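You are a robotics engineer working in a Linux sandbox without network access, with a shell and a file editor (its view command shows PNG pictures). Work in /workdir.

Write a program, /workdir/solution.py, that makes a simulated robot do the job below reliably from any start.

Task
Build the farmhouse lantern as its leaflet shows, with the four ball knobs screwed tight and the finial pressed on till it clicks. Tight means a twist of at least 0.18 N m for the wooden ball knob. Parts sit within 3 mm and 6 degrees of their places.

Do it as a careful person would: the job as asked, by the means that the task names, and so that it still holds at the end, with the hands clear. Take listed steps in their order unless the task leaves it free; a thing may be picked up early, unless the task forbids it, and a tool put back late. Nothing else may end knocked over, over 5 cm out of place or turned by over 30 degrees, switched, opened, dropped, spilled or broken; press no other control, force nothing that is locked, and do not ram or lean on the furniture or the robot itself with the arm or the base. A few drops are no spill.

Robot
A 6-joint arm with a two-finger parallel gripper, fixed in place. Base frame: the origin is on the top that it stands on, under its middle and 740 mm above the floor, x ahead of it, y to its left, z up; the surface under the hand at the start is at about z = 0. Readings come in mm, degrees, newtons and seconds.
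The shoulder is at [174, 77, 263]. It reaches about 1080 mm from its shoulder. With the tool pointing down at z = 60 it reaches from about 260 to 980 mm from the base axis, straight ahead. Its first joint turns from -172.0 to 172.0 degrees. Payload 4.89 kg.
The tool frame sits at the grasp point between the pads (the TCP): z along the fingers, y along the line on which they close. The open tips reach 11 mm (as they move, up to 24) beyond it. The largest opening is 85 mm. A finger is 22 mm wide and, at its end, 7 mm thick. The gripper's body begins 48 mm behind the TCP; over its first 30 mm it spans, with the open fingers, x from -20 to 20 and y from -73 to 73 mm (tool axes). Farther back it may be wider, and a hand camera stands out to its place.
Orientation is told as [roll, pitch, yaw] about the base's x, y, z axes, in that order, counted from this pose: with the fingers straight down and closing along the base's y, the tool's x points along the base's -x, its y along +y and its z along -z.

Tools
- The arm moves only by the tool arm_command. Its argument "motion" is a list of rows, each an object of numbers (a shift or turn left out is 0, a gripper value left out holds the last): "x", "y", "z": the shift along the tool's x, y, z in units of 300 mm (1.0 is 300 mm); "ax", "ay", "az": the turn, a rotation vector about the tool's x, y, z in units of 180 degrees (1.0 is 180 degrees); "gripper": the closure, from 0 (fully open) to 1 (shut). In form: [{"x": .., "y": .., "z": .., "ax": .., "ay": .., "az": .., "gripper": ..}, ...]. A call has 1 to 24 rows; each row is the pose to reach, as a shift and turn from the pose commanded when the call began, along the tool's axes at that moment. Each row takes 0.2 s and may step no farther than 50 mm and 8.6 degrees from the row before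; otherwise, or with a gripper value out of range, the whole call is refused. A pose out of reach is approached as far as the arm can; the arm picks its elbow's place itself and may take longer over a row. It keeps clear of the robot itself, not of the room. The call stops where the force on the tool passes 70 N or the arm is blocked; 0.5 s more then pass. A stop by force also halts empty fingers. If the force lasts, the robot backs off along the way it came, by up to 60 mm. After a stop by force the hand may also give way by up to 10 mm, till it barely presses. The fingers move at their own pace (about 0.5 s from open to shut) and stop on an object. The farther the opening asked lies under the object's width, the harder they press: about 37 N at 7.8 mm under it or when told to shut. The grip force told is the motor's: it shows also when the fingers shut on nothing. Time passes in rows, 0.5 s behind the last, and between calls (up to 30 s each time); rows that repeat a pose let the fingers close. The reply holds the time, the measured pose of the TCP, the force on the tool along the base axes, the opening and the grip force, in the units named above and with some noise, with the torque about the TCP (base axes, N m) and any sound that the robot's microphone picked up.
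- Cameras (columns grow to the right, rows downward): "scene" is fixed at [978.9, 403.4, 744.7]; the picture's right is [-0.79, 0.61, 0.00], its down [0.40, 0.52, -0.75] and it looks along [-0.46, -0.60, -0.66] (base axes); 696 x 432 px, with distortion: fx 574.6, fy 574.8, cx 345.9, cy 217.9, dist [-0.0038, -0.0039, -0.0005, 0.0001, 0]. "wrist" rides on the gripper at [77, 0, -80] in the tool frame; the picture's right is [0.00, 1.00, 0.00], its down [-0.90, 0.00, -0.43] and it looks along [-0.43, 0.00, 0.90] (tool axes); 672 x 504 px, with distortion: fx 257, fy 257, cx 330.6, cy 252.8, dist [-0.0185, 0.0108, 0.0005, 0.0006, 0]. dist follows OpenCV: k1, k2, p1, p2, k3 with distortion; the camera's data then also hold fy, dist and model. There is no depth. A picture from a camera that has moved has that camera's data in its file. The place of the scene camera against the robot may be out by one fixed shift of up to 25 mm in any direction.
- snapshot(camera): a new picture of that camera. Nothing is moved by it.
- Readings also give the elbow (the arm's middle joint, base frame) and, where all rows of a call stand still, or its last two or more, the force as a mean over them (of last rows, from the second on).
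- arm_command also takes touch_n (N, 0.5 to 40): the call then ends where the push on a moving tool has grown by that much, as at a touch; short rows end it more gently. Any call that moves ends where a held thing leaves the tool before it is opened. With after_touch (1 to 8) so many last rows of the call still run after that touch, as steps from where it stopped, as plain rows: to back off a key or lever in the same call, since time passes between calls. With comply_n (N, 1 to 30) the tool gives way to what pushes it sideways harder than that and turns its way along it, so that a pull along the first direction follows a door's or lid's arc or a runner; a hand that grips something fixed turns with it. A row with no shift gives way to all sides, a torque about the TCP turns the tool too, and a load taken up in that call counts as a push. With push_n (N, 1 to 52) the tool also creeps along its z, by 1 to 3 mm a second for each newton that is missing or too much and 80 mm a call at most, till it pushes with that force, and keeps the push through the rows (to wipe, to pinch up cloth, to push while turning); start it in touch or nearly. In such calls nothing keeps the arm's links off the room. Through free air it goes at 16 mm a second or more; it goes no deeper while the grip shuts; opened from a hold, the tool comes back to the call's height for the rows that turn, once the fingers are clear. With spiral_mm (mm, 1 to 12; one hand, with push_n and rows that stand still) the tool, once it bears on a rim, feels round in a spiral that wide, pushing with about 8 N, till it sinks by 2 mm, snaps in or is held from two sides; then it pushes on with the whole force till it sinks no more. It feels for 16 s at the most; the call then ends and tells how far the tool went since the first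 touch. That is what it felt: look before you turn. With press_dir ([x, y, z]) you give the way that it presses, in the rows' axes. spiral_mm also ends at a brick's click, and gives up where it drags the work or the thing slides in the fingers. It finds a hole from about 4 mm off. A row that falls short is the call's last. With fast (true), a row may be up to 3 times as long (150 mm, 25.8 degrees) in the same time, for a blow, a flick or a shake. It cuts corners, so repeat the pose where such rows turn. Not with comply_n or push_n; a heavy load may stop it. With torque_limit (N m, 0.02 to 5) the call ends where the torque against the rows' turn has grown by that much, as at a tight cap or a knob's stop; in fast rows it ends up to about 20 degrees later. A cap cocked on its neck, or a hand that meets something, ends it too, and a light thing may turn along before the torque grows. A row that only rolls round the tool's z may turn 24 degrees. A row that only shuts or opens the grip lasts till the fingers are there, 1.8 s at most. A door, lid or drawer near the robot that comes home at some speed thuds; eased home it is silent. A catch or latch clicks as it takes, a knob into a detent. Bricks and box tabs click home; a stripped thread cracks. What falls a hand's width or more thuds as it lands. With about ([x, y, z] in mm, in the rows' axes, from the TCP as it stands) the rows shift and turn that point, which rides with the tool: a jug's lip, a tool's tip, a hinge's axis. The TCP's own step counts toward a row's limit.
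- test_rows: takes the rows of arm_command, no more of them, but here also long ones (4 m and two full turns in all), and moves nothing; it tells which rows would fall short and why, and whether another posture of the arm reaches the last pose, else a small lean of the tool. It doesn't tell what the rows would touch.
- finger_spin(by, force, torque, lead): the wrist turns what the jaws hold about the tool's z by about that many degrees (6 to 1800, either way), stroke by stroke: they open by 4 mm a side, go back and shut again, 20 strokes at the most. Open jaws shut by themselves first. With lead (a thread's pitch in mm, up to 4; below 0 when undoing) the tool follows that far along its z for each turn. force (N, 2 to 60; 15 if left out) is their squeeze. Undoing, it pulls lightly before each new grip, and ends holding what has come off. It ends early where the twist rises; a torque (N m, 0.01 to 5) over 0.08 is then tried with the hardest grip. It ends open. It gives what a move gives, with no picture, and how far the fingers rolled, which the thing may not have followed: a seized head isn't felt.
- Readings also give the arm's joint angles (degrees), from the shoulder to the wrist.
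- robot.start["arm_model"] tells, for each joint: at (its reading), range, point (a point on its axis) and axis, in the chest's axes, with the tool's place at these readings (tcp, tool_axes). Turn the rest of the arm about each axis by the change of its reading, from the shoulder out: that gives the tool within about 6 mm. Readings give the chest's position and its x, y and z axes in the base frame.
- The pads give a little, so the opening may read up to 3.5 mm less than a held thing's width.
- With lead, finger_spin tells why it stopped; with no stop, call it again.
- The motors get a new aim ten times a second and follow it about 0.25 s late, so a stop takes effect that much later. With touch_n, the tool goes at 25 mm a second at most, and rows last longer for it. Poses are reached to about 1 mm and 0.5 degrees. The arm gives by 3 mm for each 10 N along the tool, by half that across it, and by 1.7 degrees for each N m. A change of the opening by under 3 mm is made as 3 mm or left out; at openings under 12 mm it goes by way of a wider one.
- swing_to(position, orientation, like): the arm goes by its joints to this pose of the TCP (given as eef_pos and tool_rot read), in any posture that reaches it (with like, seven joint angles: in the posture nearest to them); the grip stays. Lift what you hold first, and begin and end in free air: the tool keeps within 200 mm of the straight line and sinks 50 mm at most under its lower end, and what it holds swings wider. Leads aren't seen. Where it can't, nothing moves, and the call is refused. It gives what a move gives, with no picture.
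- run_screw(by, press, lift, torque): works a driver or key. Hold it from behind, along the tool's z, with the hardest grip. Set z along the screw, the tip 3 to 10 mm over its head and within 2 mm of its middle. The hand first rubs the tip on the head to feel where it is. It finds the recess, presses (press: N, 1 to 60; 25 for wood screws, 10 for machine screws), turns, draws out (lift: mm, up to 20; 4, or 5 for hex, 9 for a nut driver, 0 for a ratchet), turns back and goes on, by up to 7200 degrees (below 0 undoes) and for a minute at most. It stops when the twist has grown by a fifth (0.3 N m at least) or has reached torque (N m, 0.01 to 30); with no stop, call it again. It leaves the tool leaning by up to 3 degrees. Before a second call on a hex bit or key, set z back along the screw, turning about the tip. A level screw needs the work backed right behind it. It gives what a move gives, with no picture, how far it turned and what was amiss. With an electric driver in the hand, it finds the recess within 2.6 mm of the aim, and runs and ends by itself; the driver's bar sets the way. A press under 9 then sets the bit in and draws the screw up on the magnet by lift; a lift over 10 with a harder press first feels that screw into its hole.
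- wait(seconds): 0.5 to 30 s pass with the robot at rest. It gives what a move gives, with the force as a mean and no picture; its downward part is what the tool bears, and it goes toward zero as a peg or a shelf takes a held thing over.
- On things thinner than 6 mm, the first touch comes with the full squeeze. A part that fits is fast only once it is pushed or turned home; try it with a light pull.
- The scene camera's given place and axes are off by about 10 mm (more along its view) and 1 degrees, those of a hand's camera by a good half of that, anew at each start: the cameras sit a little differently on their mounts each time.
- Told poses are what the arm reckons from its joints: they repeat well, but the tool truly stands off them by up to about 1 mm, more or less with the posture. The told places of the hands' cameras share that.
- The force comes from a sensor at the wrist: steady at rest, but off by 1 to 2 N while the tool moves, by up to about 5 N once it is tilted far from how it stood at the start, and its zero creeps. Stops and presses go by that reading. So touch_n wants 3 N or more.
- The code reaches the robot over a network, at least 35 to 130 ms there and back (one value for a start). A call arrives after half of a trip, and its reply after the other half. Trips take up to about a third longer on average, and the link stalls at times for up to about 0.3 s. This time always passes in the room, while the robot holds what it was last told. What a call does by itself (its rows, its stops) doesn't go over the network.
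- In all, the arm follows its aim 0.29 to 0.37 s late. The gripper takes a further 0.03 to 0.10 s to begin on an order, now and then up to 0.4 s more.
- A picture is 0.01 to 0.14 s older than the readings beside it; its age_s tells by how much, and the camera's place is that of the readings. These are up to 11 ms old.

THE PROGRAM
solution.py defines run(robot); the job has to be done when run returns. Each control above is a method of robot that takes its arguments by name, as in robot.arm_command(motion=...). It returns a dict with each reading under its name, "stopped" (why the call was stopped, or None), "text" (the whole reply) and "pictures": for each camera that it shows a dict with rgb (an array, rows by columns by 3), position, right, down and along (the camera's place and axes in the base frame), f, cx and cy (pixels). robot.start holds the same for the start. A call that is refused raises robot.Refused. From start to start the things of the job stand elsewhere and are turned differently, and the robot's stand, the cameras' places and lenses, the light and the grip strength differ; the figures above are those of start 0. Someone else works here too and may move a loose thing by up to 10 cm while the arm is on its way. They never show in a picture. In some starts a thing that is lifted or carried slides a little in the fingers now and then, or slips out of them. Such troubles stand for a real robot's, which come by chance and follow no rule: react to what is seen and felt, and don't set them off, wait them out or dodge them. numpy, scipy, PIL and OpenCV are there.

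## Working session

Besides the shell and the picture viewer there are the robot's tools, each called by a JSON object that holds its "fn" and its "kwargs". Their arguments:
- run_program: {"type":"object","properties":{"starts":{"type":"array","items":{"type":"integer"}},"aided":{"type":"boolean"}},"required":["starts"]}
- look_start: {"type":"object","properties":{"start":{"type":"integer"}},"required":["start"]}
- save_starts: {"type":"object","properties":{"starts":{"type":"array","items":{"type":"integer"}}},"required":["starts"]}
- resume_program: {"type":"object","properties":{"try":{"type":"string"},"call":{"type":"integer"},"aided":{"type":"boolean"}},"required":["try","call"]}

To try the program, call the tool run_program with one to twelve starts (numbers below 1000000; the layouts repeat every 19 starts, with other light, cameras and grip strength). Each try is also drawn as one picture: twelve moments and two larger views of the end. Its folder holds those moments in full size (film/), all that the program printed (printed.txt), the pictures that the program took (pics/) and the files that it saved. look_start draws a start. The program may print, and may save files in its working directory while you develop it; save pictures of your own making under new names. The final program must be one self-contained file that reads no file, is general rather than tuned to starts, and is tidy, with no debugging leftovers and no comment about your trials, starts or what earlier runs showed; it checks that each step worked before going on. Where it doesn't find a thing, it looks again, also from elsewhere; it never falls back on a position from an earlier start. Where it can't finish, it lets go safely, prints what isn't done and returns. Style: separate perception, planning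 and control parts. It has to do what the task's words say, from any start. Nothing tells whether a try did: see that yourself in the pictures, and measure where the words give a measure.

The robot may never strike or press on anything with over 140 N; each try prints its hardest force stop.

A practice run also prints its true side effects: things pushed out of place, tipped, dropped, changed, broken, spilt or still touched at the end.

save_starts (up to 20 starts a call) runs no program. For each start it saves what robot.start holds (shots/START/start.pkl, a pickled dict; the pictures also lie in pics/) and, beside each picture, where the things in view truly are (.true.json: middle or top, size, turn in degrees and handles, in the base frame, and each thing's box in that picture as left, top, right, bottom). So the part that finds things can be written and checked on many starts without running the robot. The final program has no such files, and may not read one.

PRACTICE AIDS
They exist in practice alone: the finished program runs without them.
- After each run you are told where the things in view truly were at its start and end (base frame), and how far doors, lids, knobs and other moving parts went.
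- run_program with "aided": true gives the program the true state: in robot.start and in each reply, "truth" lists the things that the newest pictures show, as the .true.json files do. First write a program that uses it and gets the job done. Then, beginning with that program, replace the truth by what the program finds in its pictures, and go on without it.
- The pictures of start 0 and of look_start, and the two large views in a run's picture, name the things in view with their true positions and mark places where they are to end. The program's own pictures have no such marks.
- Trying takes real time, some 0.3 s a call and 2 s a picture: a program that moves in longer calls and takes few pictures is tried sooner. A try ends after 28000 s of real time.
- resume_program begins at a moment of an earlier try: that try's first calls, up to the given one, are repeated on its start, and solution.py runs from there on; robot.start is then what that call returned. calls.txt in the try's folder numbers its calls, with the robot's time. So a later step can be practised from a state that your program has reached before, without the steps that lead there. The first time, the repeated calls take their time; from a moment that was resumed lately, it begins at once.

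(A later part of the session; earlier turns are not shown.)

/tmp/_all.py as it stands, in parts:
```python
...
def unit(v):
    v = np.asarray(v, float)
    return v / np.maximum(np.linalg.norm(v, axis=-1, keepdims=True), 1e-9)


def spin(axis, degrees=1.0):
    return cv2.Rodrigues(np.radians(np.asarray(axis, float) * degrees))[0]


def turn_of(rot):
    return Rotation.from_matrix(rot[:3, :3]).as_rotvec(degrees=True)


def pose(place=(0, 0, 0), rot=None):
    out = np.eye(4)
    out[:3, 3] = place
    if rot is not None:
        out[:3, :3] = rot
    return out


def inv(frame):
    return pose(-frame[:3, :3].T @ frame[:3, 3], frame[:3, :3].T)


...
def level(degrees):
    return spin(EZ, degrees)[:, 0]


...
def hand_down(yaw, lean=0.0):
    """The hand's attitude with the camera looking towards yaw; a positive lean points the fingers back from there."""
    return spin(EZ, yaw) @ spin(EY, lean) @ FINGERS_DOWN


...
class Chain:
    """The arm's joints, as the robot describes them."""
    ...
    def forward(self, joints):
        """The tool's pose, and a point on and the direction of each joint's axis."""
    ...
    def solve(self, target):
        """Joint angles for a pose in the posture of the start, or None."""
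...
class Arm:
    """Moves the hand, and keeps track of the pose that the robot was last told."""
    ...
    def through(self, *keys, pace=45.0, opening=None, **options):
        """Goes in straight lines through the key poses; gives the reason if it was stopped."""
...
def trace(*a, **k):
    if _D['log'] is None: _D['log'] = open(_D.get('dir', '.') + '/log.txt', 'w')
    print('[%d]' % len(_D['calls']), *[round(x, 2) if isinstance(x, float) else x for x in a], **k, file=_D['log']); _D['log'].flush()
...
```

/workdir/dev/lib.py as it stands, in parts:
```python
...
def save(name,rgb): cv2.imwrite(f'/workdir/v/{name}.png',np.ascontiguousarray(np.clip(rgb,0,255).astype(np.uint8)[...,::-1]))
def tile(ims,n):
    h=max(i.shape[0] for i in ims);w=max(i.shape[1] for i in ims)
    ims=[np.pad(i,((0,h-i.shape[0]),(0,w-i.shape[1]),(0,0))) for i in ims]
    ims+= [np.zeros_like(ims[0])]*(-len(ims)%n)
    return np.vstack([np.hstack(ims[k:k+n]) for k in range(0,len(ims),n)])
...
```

```bash
cd /workdir && cat src/40_arm.py src/50_job.py dev/debug.py dev/build.py dev/lib.py dev/t8.py
```

```text
# ======================================================================================================================
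# Control
# ======================================================================================================================

class Arm:
    """Moves the hand, and keeps track of the pose that the robot was last told."""

    def __init__(self, robot):
        self.robot = robot
        self.note(robot.start)
        self.aim = self.tool
        self.camera = Camera(robot.start["pictures"]["wrist"], self.tool)

    def note(self, reply):
        self.reply, self.opening = reply, reply["opening"]
        self.tool = pose(reply["eef_pos"], Rotation.from_euler("xyz", reply["tool_rot"], degrees=True).as_matrix() @ FINGERS_DOWN)

    @property
    def yaw(self):
        return hand_yaw(self.tool)

    def rows(self, poses, opening=None, **options):
        """Sends one call; gives the reason if it was stopped."""
        rows = [dict(zip(("x", "y", "z", "ax", "ay", "az"), np.r_[step[:3, 3] / 300, turn_of(step) / 180].tolist()))
                for step in inv(self.aim) @ np.array(poses)]
        if opening is not None:
            rows[0]["gripper"] = float(np.clip((FULL_OPENING - opening) / 86, 0, 1)) if opening else 1.0
        way = np.linalg.norm((poses[-1] - self.aim)[:3, 3])
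        self.note(self.robot.arm_command(motion=rows, **options))
        self.aim = poses[-1]
        error = np.r_[(self.tool - self.aim)[:3, 3], turn_of(self.tool @ inv(self.aim))]
        trace("rows", len(rows), opening, options, self.tool[:3, 3], "err", error, "F", self.reply["force"], "op", self.opening, self.reply["stopped"], extras(self.reply))  #D
        if self.reply["stopped"] or "push_n" in options or abs(error).max() > 3:
            self.aim = self.tool
        elif way > 1.5:
            self.aim = nudged(self.aim, error * np.repeat((0.25 if way < 100 else 0.6, 0.5), 3))
        return self.reply["stopped"]

    def through(self, *keys, pace=45.0, opening=None, **options):
        """Goes in straight lines through the key poses; gives the reason if it was stopped."""
        poses = [self.aim]
        for key in keys:
            step = np.r_[(key - poses[-1])[:3, 3], turn_of(key @ inv(poses[-1]))]
            count = int(np.ceil(max(np.linalg.norm(step[:3]) / pace, np.linalg.norm(step[3:]) / 7.6) - 1e-3))
            poses += [nudged(poses[-1], step * share) for share in np.linspace(0, 1, count + 1)[1:]]
        poses = poses[1:] + [keys[-1]] * (1 if options else 2)
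        for first in range(0, len(poses), 22):
            stopped = self.rows(poses[first:first + 22], opening if first == 0 else None, **options)
            if stopped:
                return stopped
        return None

    def set_opening(self, opening):
        """Opens or shuts the fingers; 0 shuts them hard."""
        self.rows([self.aim] * 2, opening)

    def look(self):
        picture = self.robot.snapshot(camera="wrist")["pictures"]["wrist"]
        return View(self.camera, picture, self.tool[:3, 3], self.opening)

    def finger_spin(self, **options):
        self.note(self.robot.finger_spin(**options))
        self.aim = self.tool
        trace("spin", options, self.tool[:3, 3], self.yaw, "F", self.reply["force"], "M", self.reply["moment"], "op", self.opening, self.reply["stopped"], extras(self.reply))  #D
        return self.reply["text"]


# ======================================================================================================================
# The job
# ======================================================================================================================

TABLE_LOW, TABLE_HIGH = (-150, -600), (1050, 110)
SURVEY = [((600, -100, 290), 0, 0), ((830, -100, 270), 0, 0), ((800, -330, 270), 0, 0), ((800, -350, 270), -70, 0),
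          ((600, -370, 290), -90, 0), ((400, -370, 290), -90, 0), ((190, -400, 290), -110, 0), ((130, -400, 290), -170, 0),
          ((300, -280, 290), -180, 0), ((500, -200, 290), -180, 0), ((500, -200, 290), -90, 25), ((500, -250, 290), 0, -20),
          ((400, -130, 290), 70, 0), ((680, -130, 290), 90, 0)]


class Builder:
    def __init__(self, robot):
        self.arm, self.chain = Arm(robot), Chain(robot.start)
        self.room = None
        self.held = None          # the part in the hand, in the tool's frame

    def survey(self):
        arm, views = self.arm, []
        arm.through(shifted(arm.tool, max(300 - arm.tool[2, 3], 0) * EZ))
        for place, yaw, lean in SURVEY:
            if arm.through(pose(place, hand_down(yaw, lean))):
                raise Trouble("the arm met something while looking round")
            views.append(arm.look())
        specks = calibrate(arm.camera, views)
        balance_colours(arm.camera, views, TABLE_LOW, TABLE_HIGH)
        parts = find_parts(views, TABLE_LOW, TABLE_HIGH, KIT)[0]
        for _ in range(3):
            refine_mount(arm.camera, [(part, best_views(part, views, 8)) for part in parts if part.score > 0.6], parts)
            parts = [fit(part, best_views(part, views, 8), stiffness(3, 3), (3, 2), parts) for part in parts]
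        fixtures = Fixtures(Chart(views, TABLE_LOW, TABLE_HIGH), specks, [part for part in parts if part.shape in (BASE, ROOF)])
        self.room = Room(self.chain, fixtures, [tidied(part) for part in parts])
        trace("survey", *[show(part) for part in self.room.parts], sep="\n")  #D

    def travel(self, goal, opening=None):
        arm = self.arm
        stopped = arm.through(*self.room.route(arm.aim, goal, max(arm.opening, opening or 0), self.held), opening=opening)
        if stopped:
            raise Trouble(f"the arm was stopped on its way: {stopped}")

    def choose(self, shape):
        options = []
        for part in self.room.loose:
            grasp = direct_grasp(self.room, part, self.arm.yaw) if part.shape is shape else None
            if grasp:
                options.append((grasp.merit - np.linalg.norm(part.middle - self.room.base.middle) / 100, part, grasp))
        if not options:
            raise Trouble(f"no {shape.name} can be taken")
        return max(options, key=lambda option: option[0])[1:]

    def take(self, part, grasp):
        arm, room = self.arm, self.room
        self.travel(backed(part.pose @ grasp.hand, APPROACH), grasp.opening)
        view = arm.look()
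        seen = fit(part, [view], stiffness((4, 4, 0.7), (1, 1, 4)), (10, 5, 3, 2), room.near(part.middle, 150, part))
        trace("pregrasp", show(part), "->", show(seen))  #D
        sketch(view, [seen])  #D
        part.pose = seen.pose
        tool = part.pose @ grasp.hand
        arm.through(backed(tool, 35))
        if arm.through(tool, pace=10, touch_n=5):
            raise Trouble(f"the fingers met something on the way to the {part.shape.name}")
        arm.set_opening(0)
        if not -5 < arm.opening - grasp.width < 3:
            raise Trouble(f"the {part.shape.name} was missed")
        room.loose.remove(part)
        self.held = Part(part.shape, inv(grasp.hand))
        self.held.pose[[0, 2], 3] = (inv(arm.tool) @ part.pose)[[0, 2], 3]

    def sight(self, step):
        """Sees the held part and the lantern in one picture."""
        arm, room = self.arm, self.room
        view = arm.look()
        held = fit(self.held.moved(view.tool), [view], stiffness((3, 1, 1.5), (0.7, 3, 0.7), view.tool), (14, 7, 4, 2, 2))
        base = fit(room.base, [view], stiffness((3, 3, 1.5), (0.5, 0.5, 2)), (8, 4, 2, 2), room.lantern[1:] + [held])
        now = held.moved(inv(view.tool))
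        trace("sight held %.2f" % held.score, now.pose[:3, 3], (now.pose - self.held.pose)[:3, 3], turn_of(now.pose @ inv(self.held.pose)), "base %.2f" % base.score, (base.at(178) - room.base.at(178)), turn_of(base.pose @ inv(room.base.pose)))  #D
        sketch(view, [held, base], room.lantern[1:] + [held], True)  #D
        self.held, room.base = now, base

    def set_on(self, step):
        arm, room = self.arm, self.room
        tool, short = seating(room, step, self.held, arm.yaw)
        rise = step.entry - step.seat[2, 3]
        self.travel(shifted(tool, rise * room.base.axis) @ pose(step.view_from))
        self.sight(step)
        for attempt in range(4):
            tool, short = seating(room, step, self.held, arm.yaw)
            up = room.base.axis
            arm.through(shifted(tool, (rise + 14) * up), shifted(tool, (rise + 4) * up))
            trace("offset above", (inv(room.seat(step).pose) @ arm.tool @ self.held.pose)[:3, 3], short)  #D
            arm.through(shifted(tool, (short - 1.5) * up), pace=5, touch_n=5)
            left = (arm.tool - tool)[:3, 3] @ up
            trace("left", left, "rise", rise, (inv(room.seat(step).pose) @ arm.tool @ self.held.pose)[:3, 3])  #D
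            if left < short + 2.5 or step.shape in (KNOB, FINIAL):
                break
            arm.through(shifted(tool, (rise + 10) * up), shifted(tool, rise * up) @ pose(step.view_from))
            self.sight(step)
        else:
            raise Trouble(f"the {step.shape.name} does not go on")
        if step.shape is KNOB:
            for _ in range(4):
                arm.finger_spin(by=1440, force=15, torque=0.25, lead=1.0)
                trace("left", (arm.tool - tool)[:3, 3] @ up)  #D
                sketch(arm.look(), [room.seat(step)], (), True)  #D
                if "twist" in arm.reply["text"]:
                    break
        arm.set_opening(GRIPS[step.shape].width + 10)
        self.held = None
        arm.through(backed(arm.aim, 70))
        view = arm.look()
        seen = fit(room.seat(step), [view], stiffness((1, 1, 4), 2, room.base.pose), (8, 4, 2, 2), room.lantern)
        trace("placed %.2f" % seen.score, (inv(room.seat(step).pose) @ seen.pose)[:3, 3], angle_between(seen.axis, room.base.axis))  #D
        sketch(view, [seen], room.lantern)  #D
        room.built.append(step)

    def build(self):
        self.survey()
        for step in leaflet_steps():
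            trace("=====", step.shape.name, step.seat[:3, 3])  #D
            self.take(*self.choose(step.shape))
            self.set_on(step)


def run(robot):
    try:
        Builder(robot).build()
    except Trouble as trouble:
        print(trouble)


# ---- development only ----
import pickle, time, traceback
np.set_printoptions(precision=2, suppress=True, linewidth=220)
_D = dict(log=None, calls=[], sk=[], t0=time.time())
def trace(*a, **k):
    if _D['log'] is None: _D['log'] = open(_D.get('dir', '.') + '/log.txt', 'w')
    print('[%d]' % len(_D['calls']), *[round(x, 2) if isinstance(x, float) else x for x in a], **k, file=_D['log']); _D['log'].flush()
def extras(r):
    return [x for x in r['text'].split('\n') if x.split(':')[0] not in ('clock', 'eef_pos', 'tool_rot', 'force', 'moment', 'opening', 'finger_force', 'joint angles', 'elbow', 'chest position', 'chest axes', "joints allow a turn about the tool's z of", 'mean force')] or ''
def show(p):
    return '%s %s tilt %.1f hd %.1f sc %.2f' % (p.shape.name, p.middle.round(1), angle_between(p.axis, EZ), heading(p.axis) if p.axis[2] < .8 else heading(p.pose[:, 0]), p.score)
def sketch(view, parts, others=(), close=False):
    im = cv2.resize(view.rgb, None, fx=2, fy=2, interpolation=cv2.INTER_CUBIC)
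    for p, c in zip(parts, [(0, 255, 0), (255, 0, 255), (255, 255, 0)] * 9):
        P = visible_outline(p, view, [o for o in others if o is not p])[0]
        for x, y in (view.project(P) if len(P) else ()): cv2.circle(im, (int((2 * x + .5) * 8), int((2 * y + .5) * 8)), 6, c, -1, shift=3)
    cv2.imwrite(_D.get('dir', '.') + '/sk%03d.jpg' % len(_D['calls']), im[..., ::-1], [1, 85])
class _Rec:
    def __init__(s, robot): s.robot, s.start, s.Refused = robot, robot.start, robot.Refused
    def __getattr__(s, name):
        def call(**k):
            r = getattr(s.robot, name)(**k); c = dict(r)
            c['pictures'] = {n: {**p, 'rgb': cv2.imencode('.png', p['rgb'])[1]} for n, p in r.get('pictures', {}).items()}
            _D['calls'].append((name, k, c)); return r
        return call
_run = run
def run(robot):
    try: _run(_Rec(robot))
    except Exception: trace(traceback.format_exc()); print(traceback.format_exc()[-600:])
    trace('END real', time.time() - _D['t0'], 'cpu', time.process_time())
    if 'dir' not in _D: pickle.dump((robot.start, _D['calls']), open('calls.pkl', 'wb'))
import glob,sys,re
src=''.join(open(f).read() for f in sorted(glob.glob('/workdir/src/*.py')))
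if 'final' in sys.argv: src=''.join(l for l in src.splitlines(True) if not l.rstrip().endswith('#D'))
else: src+=open('/workdir/dev/debug.py').read()+''.join(open(f).read() for f in sys.argv[1:])
compile(src,'solution.py','exec'); open('/workdir/solution.py','w').write(src); print(len(src.splitlines()),'lines')
import glob,pickle,json,os,sys,time
src=''.join(open(f).read() for f in sorted(glob.glob('/workdir/src/*.py')))
src+=open('/workdir/dev/debug.py').read()
open('/tmp/_all.py','w').write(src)
exec(compile(src,'/tmp/_all.py','exec'))
_D['dir']='/tmp/replay';os.makedirs('/tmp/replay',exist_ok=True)
np.set_printoptions(precision=2,suppress=True,linewidth=170)
def survey_dir(i): return [d for d in glob.glob(f'/workdir/runs/00[567]_start{i}')][0]
def start_camera(i):
    s=pickle.load(open(f'/workdir/shots/{i%19}/start.pkl','rb'))
    return Camera(s['pictures']['wrist'],pose(s['eef_pos'],Rotation.from_euler('xyz',s['tool_rot'],degrees=True).as_matrix()@FINGERS_DOWN))
def load_old(d,cam):
    V=[]
    for p in pickle.load(open(d+'/log.pkl','rb')):
        if p['cam']!='wrist': continue
        p['rgb']=cv2.imdecode(p['png'],1); v=View(cam,p,p['eef'],p['opening']); v.tag=p['tag']; V.append(v)
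    return V
def survey(i):
    cam=start_camera(i); V=load_old(survey_dir(i),cam); f=f'/workdir/dev/cal{i}.pkl'
    if os.path.exists(f): cam.mount,sp=pickle.load(open(f,'rb'))
    else:
        sp=calibrate(cam,V); pickle.dump((cam.mount,sp),open(f,'wb'))
    return cam,V,sp
def truth(i):
    return json.load(open(f'/workdir/shots/{i%19}/pics/000_scene.true.json'))['things']
def save(name,rgb): cv2.imwrite(f'/workdir/v/{name}.png',np.ascontiguousarray(np.clip(rgb,0,255).astype(np.uint8)[...,::-1]))
def tile(ims,n):
    h=max(i.shape[0] for i in ims);w=max(i.shape[1] for i in ims)
    ims=[np.pad(i,((0,h-i.shape[0]),(0,w-i.shape[1]),(0,0))) for i in ims]
    ims+= [np.zeros_like(ims[0])]*(-len(ims)%n)
    return np.vstack([np.hstack(ims[k:k+n]) for k in range(0,len(ims),n)])
def crop(v,c,r,n=330,parts=(),others=(),gamma=1,col=(0,255,0)):
    c=np.array(c,float);d=unit(c-v.eye);a=np.cross(d,EZ) if abs(d[2])<.995 else EX;a=unit(a);b=np.cross(d,a)
    u,w=np.meshgrid(np.linspace(-r,r,n),np.linspace(-r,r,n))
    o=cv2.remap(v.rgb,v.project(c+u[...,None]*a+w[...,None]*b).astype('f4'),None,cv2.INTER_CUBIC)
    o=(255*(o/255.)**gamma).astype(np.uint8)
    for p in parts:
        P=visible_outline(p,v,others)[0]-v.eye;P=P*((c-v.eye)@d/(P@d))[:,None]+v.eye-c
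        for x,y in zip(P@a,P@b): cv2.circle(o,(int(((x+r)/2/r*(n-1))*8),int(((y+r)/2/r*(n-1))*8)),7,col,-1,shift=3)
    return o
def lying(shape,c,h,mid=None):
    R=align(EZ,level(h));return Part(shape,pose(np.array(c)-R[:,2]*(mid or shape.height/2),R))

byname={s.name:s for s in KIT}
def found(i,V):
    f=f'/workdir/dev/found{i}.pkl'
    if os.path.exists(f): return [Part(byname[n],p,s) for n,p,s in pickle.load(open(f,'rb'))]
    F=find_parts(V,(-150,-600),(1050,110),KIT)[0]; pickle.dump([(p.shape.name,p.pose,p.score) for p in F],open(f,'wb')); return F
exec(open('/workdir/dev/lib.py').read())
lo,hi=TABLE_LOW,TABLE_HIGH
for i in map(int,sys.argv[1:]):
    cam,V,sp=survey(i); balance_colours(cam,V,lo,hi); F=found(i,V)
    st=pickle.load(open(f'/workdir/shots/{i}/start.pkl','rb'))
    room=Room(Chain(st),Fixtures(Chart(V,lo,hi),sp,[p for p in F if p.shape in (BASE,ROOF)]),[tidied(p) for p in F])
    out=[];t=time.time();yaw=0
    for step in leaflet_steps():
        m=''
        for k in range(3):
            opts=[(direct_grasp(room,p,yaw),p) for p in room.loose if p.shape is step.shape]
            good=[o for o in opts if o[0]]
            if good or not opts: break
            p=opts[0][1]; g,rot=shifting(room,p,yaw)
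            if not g: m+='NOGRASP(%s)'%show(p);break
            d=landing(room,p,g.hand,g.opening,rot,yaw)
            if not d: m+='NOLAND';break
            m+='>%d(%.0f,l%d)'%(tilt(d),g.merit,angle_between((p.pose@g.hand)[:3,2],-EZ)); room.loose.remove(p)
            if p.shape is RAIL: d=resting(RAIL,spin(EZ,heading(d.pose[:,0])),d.middle*(1,1,0)+9*EZ)
            room.loose.append(tidied(d))
        if good:
            g,p=max(good,key=lambda o:o[0].merit-np.linalg.norm(o[1].middle-room.base.middle)/100); room.loose.remove(p); m+='%.0f'%g.merit; hand=g.hand
        else: m+='--'; hand=top_grasps(room.seat(step))[0].hand
        try: tool,short=seating(room,step,Part(step.shape,inv(hand)),yaw); m+='/%d'%short if short else ''; yaw=hand_yaw(tool)
        except Trouble: m+='/X'
        out.append(step.shape.name[:2]+m); room.built.append(step)
    print(i,'%.0fs'%(time.time()-t),*out)
```

```bash
cd /workdir && cat > dev/x_selfcol.py <<'EOF'

def _run(robot):
    arm = Arm(robot)
    arm.through(pose((300,-300,250), hand_down(0)))
    def rows(poses):
        return [dict(zip(("x", "y", "z", "ax", "ay", "az"), np.r_[step[:3, 3] / 300, turn_of(step) / 180].tolist())) for step in inv(arm.aim) @ np.array(poses)]
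    for place,yaw in [((97,-318),-16),((97,-318),-100),((97,-318),-196),((78,-277),-90),((250,-160),0),((250,-160),-90),((173,-118),-30),((300,-100),0),((931,-377),-20)]:
        P=[pose((*place,250),hand_down(yaw/2)),pose((*place,250),hand_down(yaw))]+[pose((*place,z),hand_down(yaw)) for z in (150,100,70,50,36)]
        t=time.time()
        r=robot.test_rows(motion=rows(P))
        trace(place,yaw,time.time()-t,{k:v for k,v in r.items() if k not in ('pictures',)})
EOF
python dev/build.py dev/x_selfcol.py
```

```text
1429 lines
```

{"fn": "run_program", "kwargs": {"starts": [4]}}

```text
start 4: the program ran to its end; ended at 3 s after 10 calls; force stops 0; side effects: none; picture: runs/011_start4/film.png
truly, at the start (base frame, mm): slate lantern base middle [437.0, -246.0, 98.0], turned -180.0 degrees; candle cup middle [482.0, -401.0, 20.0], turned -180.0 degrees; flameless candle middle [392.0, -401.0, 51.0], turned -180.0 degrees; lantern rail middle [286.0, -122.0, 16.0], turned 39.0 degrees; lantern rail middle [756.0, -172.0, 16.0], turned -3.0 degrees; lantern rail middle [274.0, -216.0, 16.0], turned 5.0 degrees; lantern rail middle [622.0, -217.0, 16.0], turned 177.0 degrees; white spindle middle [322.0, -435.0, 49.0], turned -54.0 degrees; white spindle middle [552.0, -442.0, 49.0], turned -51.0 degrees; white spindle middle [228.0, -455.0, 49.0], turned 74.0 degrees; white spindle middle [653.0, -450.0, 49.0], turned 111.0 degrees; lantern rail middle [97.0, -318.0, 16.0], turned -16.0 degrees; lantern rail middle [622.0, -274.0, 16.0], turned 176.0 degrees; lantern rail middle [247.0, -371.0, 16.0], turned 177.0 degrees; lantern rail middle [662.0, -357.0, 16.0], turned -137.0 degrees; lantern roof middle [84.0, -439.0, 37.0], turned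 90.0 degrees
truly, at the end (base frame, mm): slate lantern base middle [437.0, -246.0, 98.0], turned -180.0 degrees; candle cup middle [482.0, -401.0, 20.0], turned -180.0 degrees; flameless candle middle [392.0, -401.0, 51.0], turned -180.0 degrees; lantern rail middle [286.0, -122.0, 16.0], turned 39.0 degrees; lantern rail middle [756.0, -172.0, 16.0], turned -3.0 degrees; lantern rail middle [274.0, -216.0, 16.0], turned 5.0 degrees; lantern rail middle [622.0, -217.0, 16.0], turned 177.0 degrees; white spindle middle [322.0, -435.0, 49.0], turned -54.0 degrees; white spindle middle [552.0, -442.0, 49.0], turned -51.0 degrees; white spindle middle [228.0, -455.0, 49.0], turned 74.0 degrees; white spindle middle [653.0, -450.0, 49.0], turned 111.0 degrees; lantern rail middle [97.0, -318.0, 16.0], turned -16.0 degrees; lantern rail middle [622.0, -274.0, 16.0], turned 176.0 degrees; lantern rail middle [247.0, -371.0, 16.0], turned 177.0 degrees; lantern rail middle [662.0, -357.0, 16.0], turned -137.0 degrees; lantern roof middle [84.0, -439.0, 37.0], turned 90.0 degrees
```

```bash
cd /workdir && cut -c1-900 runs/011_start4/log.txt; python - <<'EOF'
import pickle
s=pickle.load(open('shots/4/start.pkl','rb'))
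import pprint; pprint.pprint(s['arm_model'],width=200)
EOF
```

```text
[1] rows 4 None {} [ 300.  -299.8  250.1] err [ 0.   0.2  0.1 -0.1  0.   0. ] F [0.4, -0.3, 0.1] op 85.1 None 
[2] (97, -318) -16 0.09 {'stopped': None, 'text': "would fall short: row 6, 7 (row 6: the arm would meet the robot's body; short by 20.0 mm and 0.0 degrees; no clear posture reaches the last pose from here; it does with the tool turned by [-7.0, 13.0, 0.0] degrees about the base axes)", 'would fall short': "row 6, 7 (row 6: the arm would meet the robot's body; short by 20.0 mm and 0.0 degrees; no clear posture reaches the last pose from here; it does with the tool turned by [-7.0, 13.0, 0.0] degrees about the base axes)"}
[3] (97, -318) -100 0.09 {'stopped': None, 'text': "would fall short: row 6, 7 (row 6: the arm would meet the robot's body; short by 20.0 mm and 0.0 degrees; no clear posture reaches the last pose from here; it does with the tool turned by [3.0, 15.0, 0.0] degrees about the base axes)", 'would fall short': "row 6, 7 (row 6: the arm would meet the robot's body; short by 20.0 mm and 0.0 degrees; no clear posture reaches the last pose from here; it does with the tool turned by [3.0, 15.0, 0.0] degrees about the base axes)"}
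[4] (97, -318) -196 0.13 {'stopped': None, 'text': 'would fall short: row 2, 3, 4, 5, 6, 7 (row 2: joint 6 at its end (1 is at the shoulder); short by 2.0 mm and 96.0 degrees; no clear posture reaches the last pose from here; it does with the tool turned by [-7.0, 13.0, 0.0] degrees about the base axes)', 'would fall short': 'row 2, 3, 4, 5, 6, 7 (row 2: joint 6 at its end (1 is at the shoulder); short by 2.0 mm and 96.0 degrees; no clear posture reaches the last pose from here; it does with the tool turned by [-7.0, 13.0, 0.0] degrees about the base axes)'}
[5] (78, -277) -90 0.09 {'stopped': None, 'text': "would fall short: row 6, 7 (row 6: the arm would meet the robot's body; short by 5.0 mm and 0.0 degrees; no clear posture reaches the last pose from here; it does with the tool turned by [0.0, 15.0, 0.0] degrees about the base axes)", 'would fall short': "row 6, 7 (row 6: the arm would meet the robot's body; short by 5.0 mm and 0.0 degrees; no clear posture reaches the last pose from here; it does with the tool turned by [0.0, 15.0, 0.0] degrees about the base axes)"}
[6] (250, -160) 0 0.09 {'stopped': None, 'text': "would fall short: row 4, 5, 6, 7 (row 4: the arm would meet the robot's body; short by 29.0 mm and 0.0 degrees; another posture of the arm reaches the last pose)", 'would fall short': "row 4, 5, 6, 7 (row 4: the arm would meet the robot's body; short by 29.0 mm and 0.0 degrees; another posture of the arm reaches the last pose)"}
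[7] (250, -160) -90 0.09 {'stopped': None, 'text': "would fall short: row 4, 5, 6, 7 (row 4: the arm would meet the robot's body; short by 29.0 mm and 0.0 degrees; another posture of the arm reaches the last pose)", 'would fall short': "row 4, 5, 6, 7 (row 4: the arm would meet the robot's body; short by 29.0 mm and 0.0 degrees; another posture of the arm reaches the last pose)"}
[8] (173, -118) -30 0.13 {'stopped': None, 'text': "would fall short: row 1, 2, 3, 4, 5, 6, 7 (row 1: the arm would meet the robot's body; short by 46.0 mm and 3.0 degrees; no clear posture reaches the last pose from here)", 'would fall short': "row 1, 2, 3, 4, 5, 6, 7 (row 1: the arm would meet the robot's body; short by 46.0 mm and 3.0 degrees; no clear posture reaches the last pose from here)"}
[9] (300, -100) 0 0.09 {'stopped': None, 'text': "would fall short: row 4, 5, 6, 7 (row 4: the arm would meet the robot's body; short by 11.0 mm and 0.0 degrees; no clear posture reaches the last pose from here; it does with the tool turned by [-15.0, 0.0, 0.0] degrees about the base axes)", 'would fall short': "row 4, 5, 6, 7 (row 4: the arm would meet the robot's body; short by 11.0 mm and 0.0 degrees; no clear posture reaches the last pose from here; it does with the tool turned by [-15.0, 0.0, 0.0] degrees about the base axes)"}
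[10] (931, -377) -20 0.12 {'stopped': None, 'text': 'would fall short: row 1, 2, 3, 4, 5, 6, 7 (row 1: joint 3 at its end (1 is at the shoulder); short by 56.0 mm and 1.0 degrees; no clear posture reaches the last pose from here; it does with the tool turned by [-10.0, -28.0, 0.0] degrees about the base axes)', 'would fall short': 'row 1, 2, 3, 4, 5, 6, 7 (row 1: joint 3 at its end (1 is at the shoulder); short by 56.0 mm and 1.0 degrees; no clear posture reaches the last pose from here; it does with the tool turned by [-10.0, -28.0, 0.0] degrees about the base axes)'}
[10] END real 1.3 cpu 0.44
{'at': [-69.52, -11.81, 0.0, 123.29, 111.55, 90.04, -69.5],
 'axis': [[0.0, 0.0, 1.0], [0.9368, 0.3499, 0.0], [0.0, 0.0, 0.0], [0.9368, 0.3499, 0.0], [-0.9368, -0.3499, 0.0], [-0.3499, 0.9368, -0.0012], [-0.0002, -0.0013, -1.0]],
 'point': [[60.0, 0.0, 0.0], [189.3, 48.3, 0.0], [189.3, 48.3, 0.0], [36.1, 83.9, 416.0], [163.8, -257.8, 272.5], [282.7, -213.3, 272.5], [317.7, -307.1, 172.6]],
 'range': [[-170.0, 170.0], [-95.0, 112.0], [0.0, 0.0], [2.0, 164.0], [-66.0, 273.0], [-170.0, 170.0], [-175.0, 175.0]],
 'slides': [False, False, False, False, False, False, False],
 'tcp': [317.7, -307.3, 30.6],
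 'tool_axes': [[-1.0, 0.0004, 0.0002], [0.0004, 1.0, -0.0013], [-0.0002, -0.0013, -1.0]]}
```

```bash
cd /workdir && cat > dev/x_selfcol.py <<'EOF'

def _run(robot):
    arm = Arm(robot); chain=Chain(robot.start); chain.SPARE=np.zeros(6); chain.REAR_LIMIT=-999
    arm.through(pose((400,-300,250), hand_down(-40)))
    def rows(poses):
        return [dict(zip(("x", "y", "z", "ax", "ay", "az"), np.r_[step[:3, 3] / 300, turn_of(step) / 180].tolist())) for step in inv(arm.aim) @ np.array(poses)]
    rng=np.random.default_rng(1); out=[]
    while len(out)<2500:
        b=rng.uniform(-110,10); r=rng.uniform(160,430); z=rng.choice([rng.uniform(15,80),rng.uniform(15,330)])
        place=np.array([60,0,z])+r*level(b); yaw=b-20+rng.uniform(-140,140)
        lean=rng.choice([0,rng.uniform(0,50)]); d=rng.uniform(0,360)
        T=pose(place,spin(level(d),lean)@hand_down(yaw))
        J=chain.solve(T)
        if J is None: continue
        P=[pose(np.array([60,0,300])+520*level(b),hand_down(yaw)),pose(np.array([60,0,z])+520*level(b),T[:3,:3]),T]
        r=robot.robot.test_rows(motion=rows(P))
        out.append((T,J,r['text']))
    pickle.dump(out,open('selfcol.pkl','wb'))
EOF
python dev/build.py dev/x_selfcol.py
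```

```text
1436 lines
```

{"fn": "run_program", "kwargs": {"starts": [4]}}

```text
start 4: the program ran to its end; ended at 328 s after 2501 calls; force stops 0; side effects: none; picture: runs/012_start4/film.png
truly, at the start (base frame, mm): slate lantern base middle [437.0, -246.0, 98.0], turned -180.0 degrees; candle cup middle [482.0, -401.0, 20.0], turned -180.0 degrees; flameless candle middle [392.0, -401.0, 51.0], turned -180.0 degrees; lantern rail middle [286.0, -122.0, 16.0], turned 39.0 degrees; lantern rail middle [756.0, -172.0, 16.0], turned -3.0 degrees; lantern rail middle [274.0, -216.0, 16.0], turned 5.0 degrees; lantern rail middle [622.0, -217.0, 16.0], turned 177.0 degrees; white spindle middle [322.0, -435.0, 49.0], turned -54.0 degrees; white spindle middle [552.0, -442.0, 49.0], turned -51.0 degrees; white spindle middle [228.0, -455.0, 49.0], turned 74.0 degrees; white spindle middle [653.0, -450.0, 49.0], turned 111.0 degrees; lantern rail middle [97.0, -318.0, 16.0], turned -16.0 degrees; lantern rail middle [622.0, -274.0, 16.0], turned 176.0 degrees; lantern rail middle [247.0, -371.0, 16.0], turned 177.0 degrees; lantern rail middle [662.0, -357.0, 16.0], turned -137.0 degrees; lantern roof middle [84.0, -439.0, 37.0], turned 90.0 degrees
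truly, at the end (base frame, mm): slate lantern base middle [437.0, -246.0, 98.0], turned -180.0 degrees; candle cup middle [482.0, -401.0, 20.0], turned -180.0 degrees; flameless candle middle [392.0, -401.0, 51.0], turned -180.0 degrees; lantern rail middle [286.0, -122.0, 16.0], turned 39.0 degrees; lantern rail middle [756.0, -172.0, 16.0], turned -3.0 degrees; lantern rail middle [274.0, -216.0, 16.0], turned 5.0 degrees; lantern rail middle [622.0, -217.0, 16.0], turned 177.0 degrees; white spindle middle [322.0, -435.0, 49.0], turned -54.0 degrees; white spindle middle [552.0, -442.0, 49.0], turned -51.0 degrees; white spindle middle [228.0, -455.0, 49.0], turned 74.0 degrees; white spindle middle [653.0, -450.0, 49.0], turned 111.0 degrees; lantern rail middle [97.0, -318.0, 16.0], turned -16.0 degrees; lantern rail middle [622.0, -274.0, 16.0], turned 176.0 degrees; lantern rail middle [247.0, -371.0, 16.0], turned 177.0 degrees; lantern rail middle [662.0, -357.0, 16.0], turned -137.0 degrees; lantern roof middle [84.0, -439.0, 37.0], turned 90.0 degrees
```

```bash
cd /workdir && export OMP_NUM_THREADS=1 OPENBLAS_NUM_THREADS=1 && python -c "import matplotlib; print(matplotlib.__version__)"; cat > dev/t9.py <<'EOF'
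exec(open('/workdir/dev/lib.py').read())
import re,collections
D=pickle.load(open('runs/012_start4/selfcol.pkl','rb'))
st=pickle.load(open('shots/4/start.pkl','rb'));ch=Chain(st)
print(collections.Counter(re.sub(r'[-\d.]+','#',t)[:90] for _,_,t in D).most_common(8))
rows=[]
for T,J,t in D:
    bad='fall short' in t and "row 3 (row 3: the arm would meet" in t
    ok='would fall short' not in t
    if bad or ok:
        _,P,A=ch.forward(J); rows.append((bad,J,P,T,float(re.search(r'short by ([\d.]+)',t).group(1)) if bad else 0))
bad=np.array([r[0] for r in rows]);J=np.array([r[1] for r in rows]);P=np.array([r[2] for r in rows]);T=np.array([r[3] for r in rows])
print(bad.sum(),len(bad))
def plot(x,y,name):
    im=np.full((420,420,3),255,np.uint8)
    X=((x-x.min())/np.ptp(x)*380+30).astype(int);Y=(400-(y-y.min())/np.ptp(y)*380).astype(int)
    for a,b,c in zip(X,Y,bad): cv2.circle(im,(int(a),int(b)),2,(255,0,0) if c else (0,140,0),-1)
    cv2.putText(im,'%s x %.0f..%.0f y %.0f..%.0f'%(name,x.min(),x.max(),y.min(),y.max()),(5,14),0,.42,(0,0,0));return im
hub=np.array([60,0,0]);rr=lambda p:np.linalg.norm((p-hub)[:,:2],axis=1)
u=np.array([level(j[0]) for j in J])
ims=[plot(J[:,1],J[:,2],'j2 j3'),plot(((P[:,3]-hub)*u).sum(1),P[:,3,2],'w1 r z'),plot(((P[:,4]-hub)*u).sum(1),P[:,4,2],'w2 r z'),plot(((P[:,5]-hub)*u).sum(1),P[:,5,2],'w3 r z'),plot(T[:,0,3],T[:,1,3],'tcp xy'),plot(J[:,0],((P[:,3]-hub)*u).sum(1),'j1 w1r')]
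save('a',tile(ims,3))
EOF
python dev/t9.py
```

```text
[('every row is in reach', 1663), ("would fall short: row # (row #: the arm would meet the robot's body; short by # mm and # d", 474), ("would fall short: row #, #, # (row #: the arm would meet the robot's body; short by # mm a", 179), ('would fall short: row #, #, # (row #: joint # at its end (# is at the shoulder); short by ', 95), ("would fall short: row #, # (row #: the arm would meet the robot's body; short by # mm and ", 89)]
472 2135Traceback (most recent call last):
  File "<string>", line 1, in <module>
    import matplotlib; print(matplotlib.__version__)
    ^^^^^^^^^^^^^^^^^
ModuleNotFoundError: No module named 'matplotlib'
```

View /workdir/v/a.png

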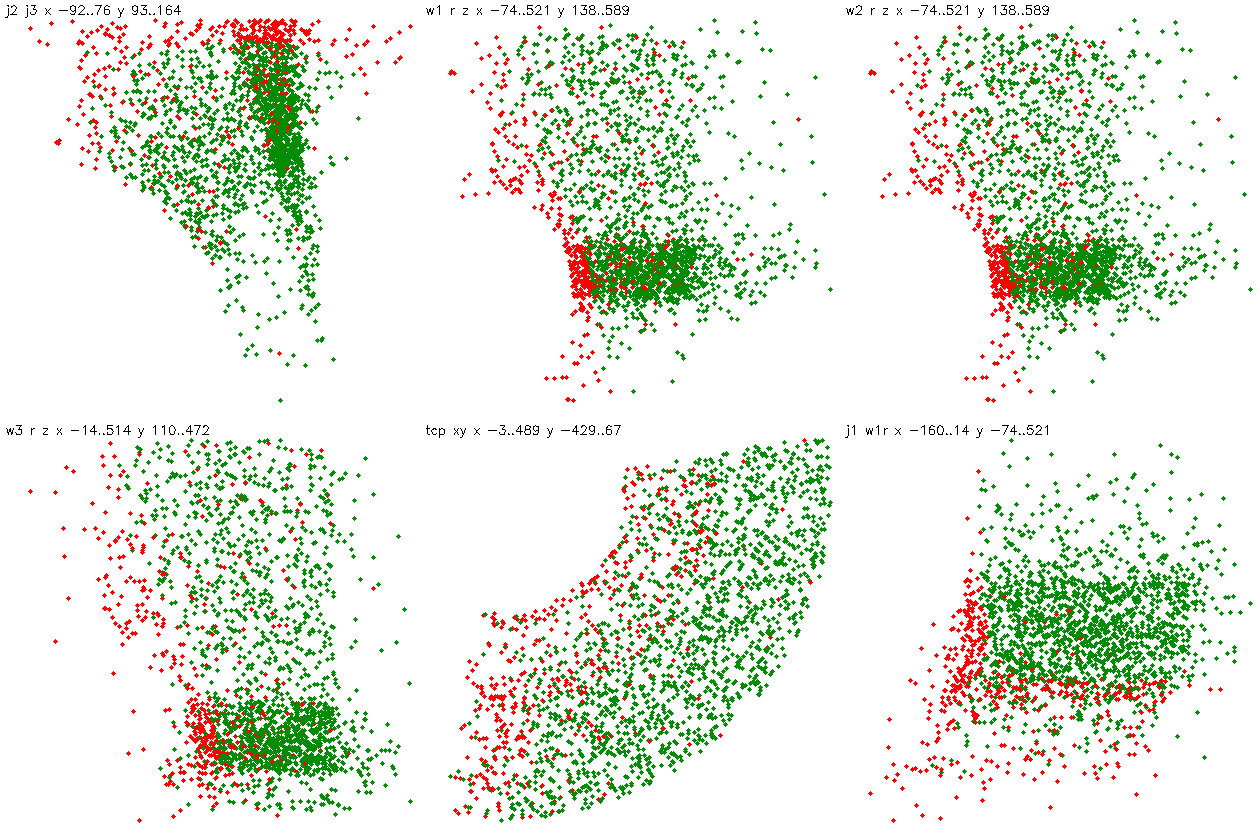

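```bash
cd /workdir && export OMP_NUM_THREADS=1 OPENBLAS_NUM_THREADS=1 && cat >> dev/t9.py <<'EOF'
m=J[:,2]<157
bad0=bad.copy()
def sub(mask,x,y,name):
    global bad
    bad=bad0[mask]; return plot(x[mask],y[mask],name)
w1=((P[:,3]-hub)*u).sum(1)
m2=m&(J[:,0]>-105)
ims=[sub(J[:,0]>-105,J[:,2],J[:,3],'j3 j4'),sub(m,P[:,3,0],P[:,3,1],'w1 xy'),sub(m,J[:,0],J[:,1],'j1 j2'),sub(m2,J[:,3],J[:,4],'j4 j5'),sub(m2,T[:,0,3],T[:,1,3],'tcp'),sub(m2,J[:,5],J[:,3],'j6 j4')]
save('a',tile(ims,3))
for k in np.flatnonzero(m2&bad0)[:60]: print(J[k].round(),T[k,:3,3].round(),T[k,:3,2].round(2),rows[k][4])
EOF
python dev/t9.py
```

```text
[('every row is in reach', 1663), ("would fall short: row # (row #: the arm would meet the robot's body; short by # mm and # d", 474), ("would fall short: row #, #, # (row #: the arm would meet the robot's body; short by # mm a", 179), ('would fall short: row #, #, # (row #: joint # at its end (# is at the shoulder); short by ', 95), ("would fall short: row #, # (row #: the arm would meet the robot's body; short by # mm and ", 89)]
472 2135
[-48. -54. 150.  96.  90. 110.] [256. -18. 228.] [ 0.  0. -1.] 15.0
[-90. -68. 153.  85.  90. -19.] [195. -97. 217.] [ 0.  0. -1.] 49.0
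[-64.  56. 150. 248.  93.  89.] [ 347. -319.   32.] [ 0.24 -0.61 -0.75] 81.0
[-97.  -5. 154. 126. 117.  85.] [  66. -173.  113.] [-0.4   0.4  -0.82] 12.0
[-55. -50. 157. 107.  90.  93.] [256. -44. 180.] [ 0.  0. -1.] 9.0
[-89.   8. 155. 145. 112.  48.] [ 108. -194.   63.] [-0.38  0.29 -0.88] 67.0
[-86.  71. 157. 265. 122.  26.] [  89. -314.   36.] [-0.49 -0.55 -0.67] 161.0
[-50.   9. 153. 137. 126. -97.] [ 177. -151.   88.] [-0.67 -0.11 -0.73] 19.0
[-100.  -31.  140.   71.   85.   60.] [ 200. -105.  248.] [ 0.19  0.59 -0.79] 46.0
[-69.  27. 145. 139. 126. -97.] [ 134. -209.   33.] [-0.71  0.21 -0.68] 54.0
[ -85.  -37.  147.   77.   72. -133.] [275. -51. 218.] [ 0.27  0.55 -0.79] 41.0
[-98. -55. 151.  96.  90. -99.] [ 172. -160.  222.] [ 0.  0. -1.] 17.0
[-105.   13.  140.  120.  106.   43.] [  67. -243.   78.] [-0.13  0.57 -0.81] 17.0
[-101.  -63.  144.   81.   90.  103.] [ 170. -133.  275.] [ 0.  0. -1.] 25.0
[-85. -68. 146.  79.  88.  46.] [210. -79. 260.] [ 0.04 -0.01 -1.  ] 37.0
[-95. -16. 151.  94.  80. -44.] [231. -91. 147.] [ 0.23  0.63 -0.74] 15.0
[-76.  54. 155. 246.  83.  -4.] [ 307. -331.   41.] [ 0.26 -0.56 -0.79] 88.0
[-44.  69. 156. 270.  87. -86.] [ 423. -142.   36.] [ 0.55 -0.44 -0.71] 56.0
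[-78. -61. 152.  89.  92.  38.] [205. -84. 219.] [-0.04  0.02 -1.  ] 17.0
[-76. -31. 150.  89.  73.  -3.] [283. -43. 189.] [ 0.17  0.54 -0.83] 11.0
[-74.  10. 153. 134. 130.  28.] [  91. -188.   97.] [-0.72  0.18 -0.67] 43.0
[-16.  56. 154. 242. 122. -53.] [400. -94.  43.] [ 0.29 -0.64 -0.71] 8.0
[-62. -64. 141.  77.  90. -94.] [224. -23. 296.] [ 0.  0. -1.] 28.0
[-80.   9. 145. 140. 108.  94.] [ 167. -262.   81.] [-0.34  0.17 -0.92] 4.0
[-57. -63. 143.  80.  90.  57.] [232. -19. 282.] [ 0.  0. -1.] 20.0
[-64. -40. 138.  66.  86. -27.] [224.   7. 274.] [-0.18  0.52 -0.84] 21.0
[-30.  71. 157. 263.  60. -99.] [456.  66.  21.] [ 0.67  0.19 -0.71] 47.0
[ -38.  -53.  155.  102.   90. -107.] [257.  16. 196.] [ 0.  0. -1.] 15.0
[-89.  10. 146. 125. 108.  80.] [ 124. -201.   73.] [-0.31  0.48 -0.82] 69.0
[-78. -50. 133.  69.  89. -94.] [217. -70. 321.] [-0.04  0.25 -0.97] 8.0
[-67.  14. 154. 136. 129. -72.] [ 109. -167.   81.] [-0.74  0.13 -0.66] 110.0
[-91.  13. 154. 121.  87. -96.] [205. -85.  56.] [ 0.06  0.72 -0.7 ] 50.0
[ -98.   24.  141.  134.  121. -107.] [  33. -255.   44.] [-0.44  0.51 -0.74] 10.0
[-101.   27.  156.  178.  117.  -84.] [  37. -258.   28.] [-0.43  0.15 -0.89] 29.0
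[-76. -37. 156.  84.  72.  23.] [271.  17. 166.] [ 0.16  0.61 -0.78] 47.0
[ -50.   61.  156.  255.   65. -105.] [ 464. -119.   44.] [ 0.68 -0.17 -0.72] 42.0
[-85. -50. 143.  68.  70.  -5.] [282. -38. 264.] [ 0.31  0.44 -0.84] 28.0
[ -64.    7.  149.  134.  115. -118.] [ 185. -180.   84.] [-0.53  0.13 -0.84] 21.0
[-104.  -62.  155.   78.   81.  -46.] [214. -95. 188.] [ 0.21  0.2  -0.96] 67.0
[ -52.  -61.  141.   80.   90. -146.] [235.  -5. 296.] [ 0.  0. -1.] 3.0
[-105.  -69.  149.   80.   90.   83.] [ 167. -120.  242.] [ 0.  0. -1.] 51.0
[-57. -63. 136.  74.  90.  89.] [226. -10. 326.] [ 0.  0. -1.] 14.0
[-39. -59. 151.  92.  90. 105.] [245.  22. 226.] [ 0.  0. -1.] 25.0
[-71. -64. 153.  89.  90.  96.] [222. -61. 217.] [ 0.  0. -1.] 39.0
[-73. -58. 154. 104.  88. -27.] [ 245. -113.  226.] [ 0.08 -0.13 -0.99] 9.0
[-84. -52. 156. 104.  90. -26.] [ 209. -129.  187.] [ 0.  0. -1.] 22.0
[-69.  22. 144. 144. 117.  58.] [ 181. -240.   38.] [-0.54  0.15 -0.83] 9.0
[-100.  -55.  150.   95.   90.  -63.] [ 167. -164.  230.] [ 0.  0. -1.] 12.0
[-83. -57. 155.  98.  90. -33.] [ 209. -114.  195.] [ 0.  0. -1.] 25.0
[-72. -39. 154. 100.  94. -86.] [210. -79. 169.] [-0.14  0.22 -0.96] 20.0
[-75.  18. 145. 138. 117. -75.] [ 151. -233.   56.] [-0.53  0.24 -0.81] 34.0
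[-41. -51. 149.  98.  90.  83.] [267.  -2. 237.] [ 0.  0. -1.] 4.0
[-34. -56. 146.  90.  90.  84.] [252.  32. 258.] [ 0.  0. -1.] 12.0
```

View /workdir/v/a.png

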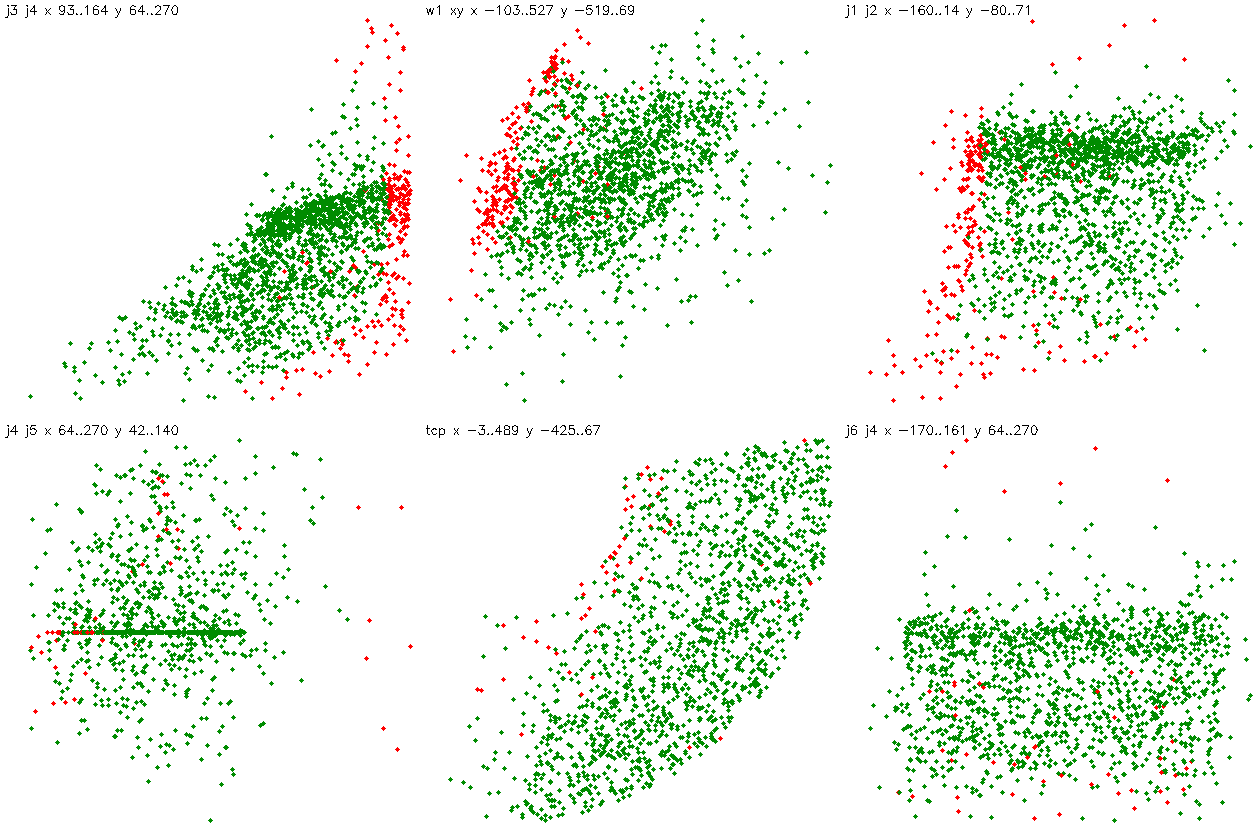

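```bash
cd /workdir && export OMP_NUM_THREADS=1 OPENBLAS_NUM_THREADS=1 && cat >> dev/t9.py <<'EOF'
print('----')
pole=np.array([-153,-145])
dp=np.linalg.norm(P[:,3,:2]-pole,axis=1)
ax=np.array([ch.forward(j)[2] for j in J])
# wrist1 housing end on the far side
far=P[:,3]+ax[:,3]*50; far2=P[:,3]-ax[:,3]*50
dpe=np.linalg.norm(P[:,2,:2]-pole,axis=1)
def segd(p,a,b):
    s=np.clip(((p-a)*(b-a)).sum(-1)/((b-a)**2).sum(-1),0,1);return np.linalg.norm(p-a-s[...,None]*(b-a),axis=-1)
hand=np.stack([T[:,:3,3]-k*T[:,:3,2] for k in (0,50,100,150,200,242)],1)
dsh=segd(hand,P[:,1][:,None],(P[:,1]+unit(P[:,2]+ (P[:,1]-np.array([60,0,263.1]))-P[:,1])*425)[:,None]).min(1)
dcol=np.linalg.norm(hand[...,:2]-(60,0),axis=2).min(1)
dst=np.maximum(hand[...,0]-150,-216-hand[...,1]); dst=np.hypot(np.maximum(dst,0),np.maximum(hand[...,2]-68,0)).min(1)
ims=[sub(m,dp,P[:,3,2],'pole w1 / z'),sub(m,dp,J[:,0],'pole w1 / j1'),sub(m,P[:,3,0],J[:,0],'w1x / j1'),sub(m2,dsh,dcol,'upper arm / column'),sub(m2&(dsh>150),dst,dcol,'stand col'),sub(m2&(dsh>150),np.linalg.norm(P[:,3,:2]-(60,0),axis=1),P[:,3,2],'w1 r z')]
save('a',tile(ims,3))
EOF
python dev/t9.py | tail -3
```

```text
[-41. -51. 149.  98.  90.  83.] [267.  -2. 237.] [ 0.  0. -1.] 4.0
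[-34. -56. 146.  90.  90.  84.] [252.  32. 258.] [ 0.  0. -1.] 12.0
----
```

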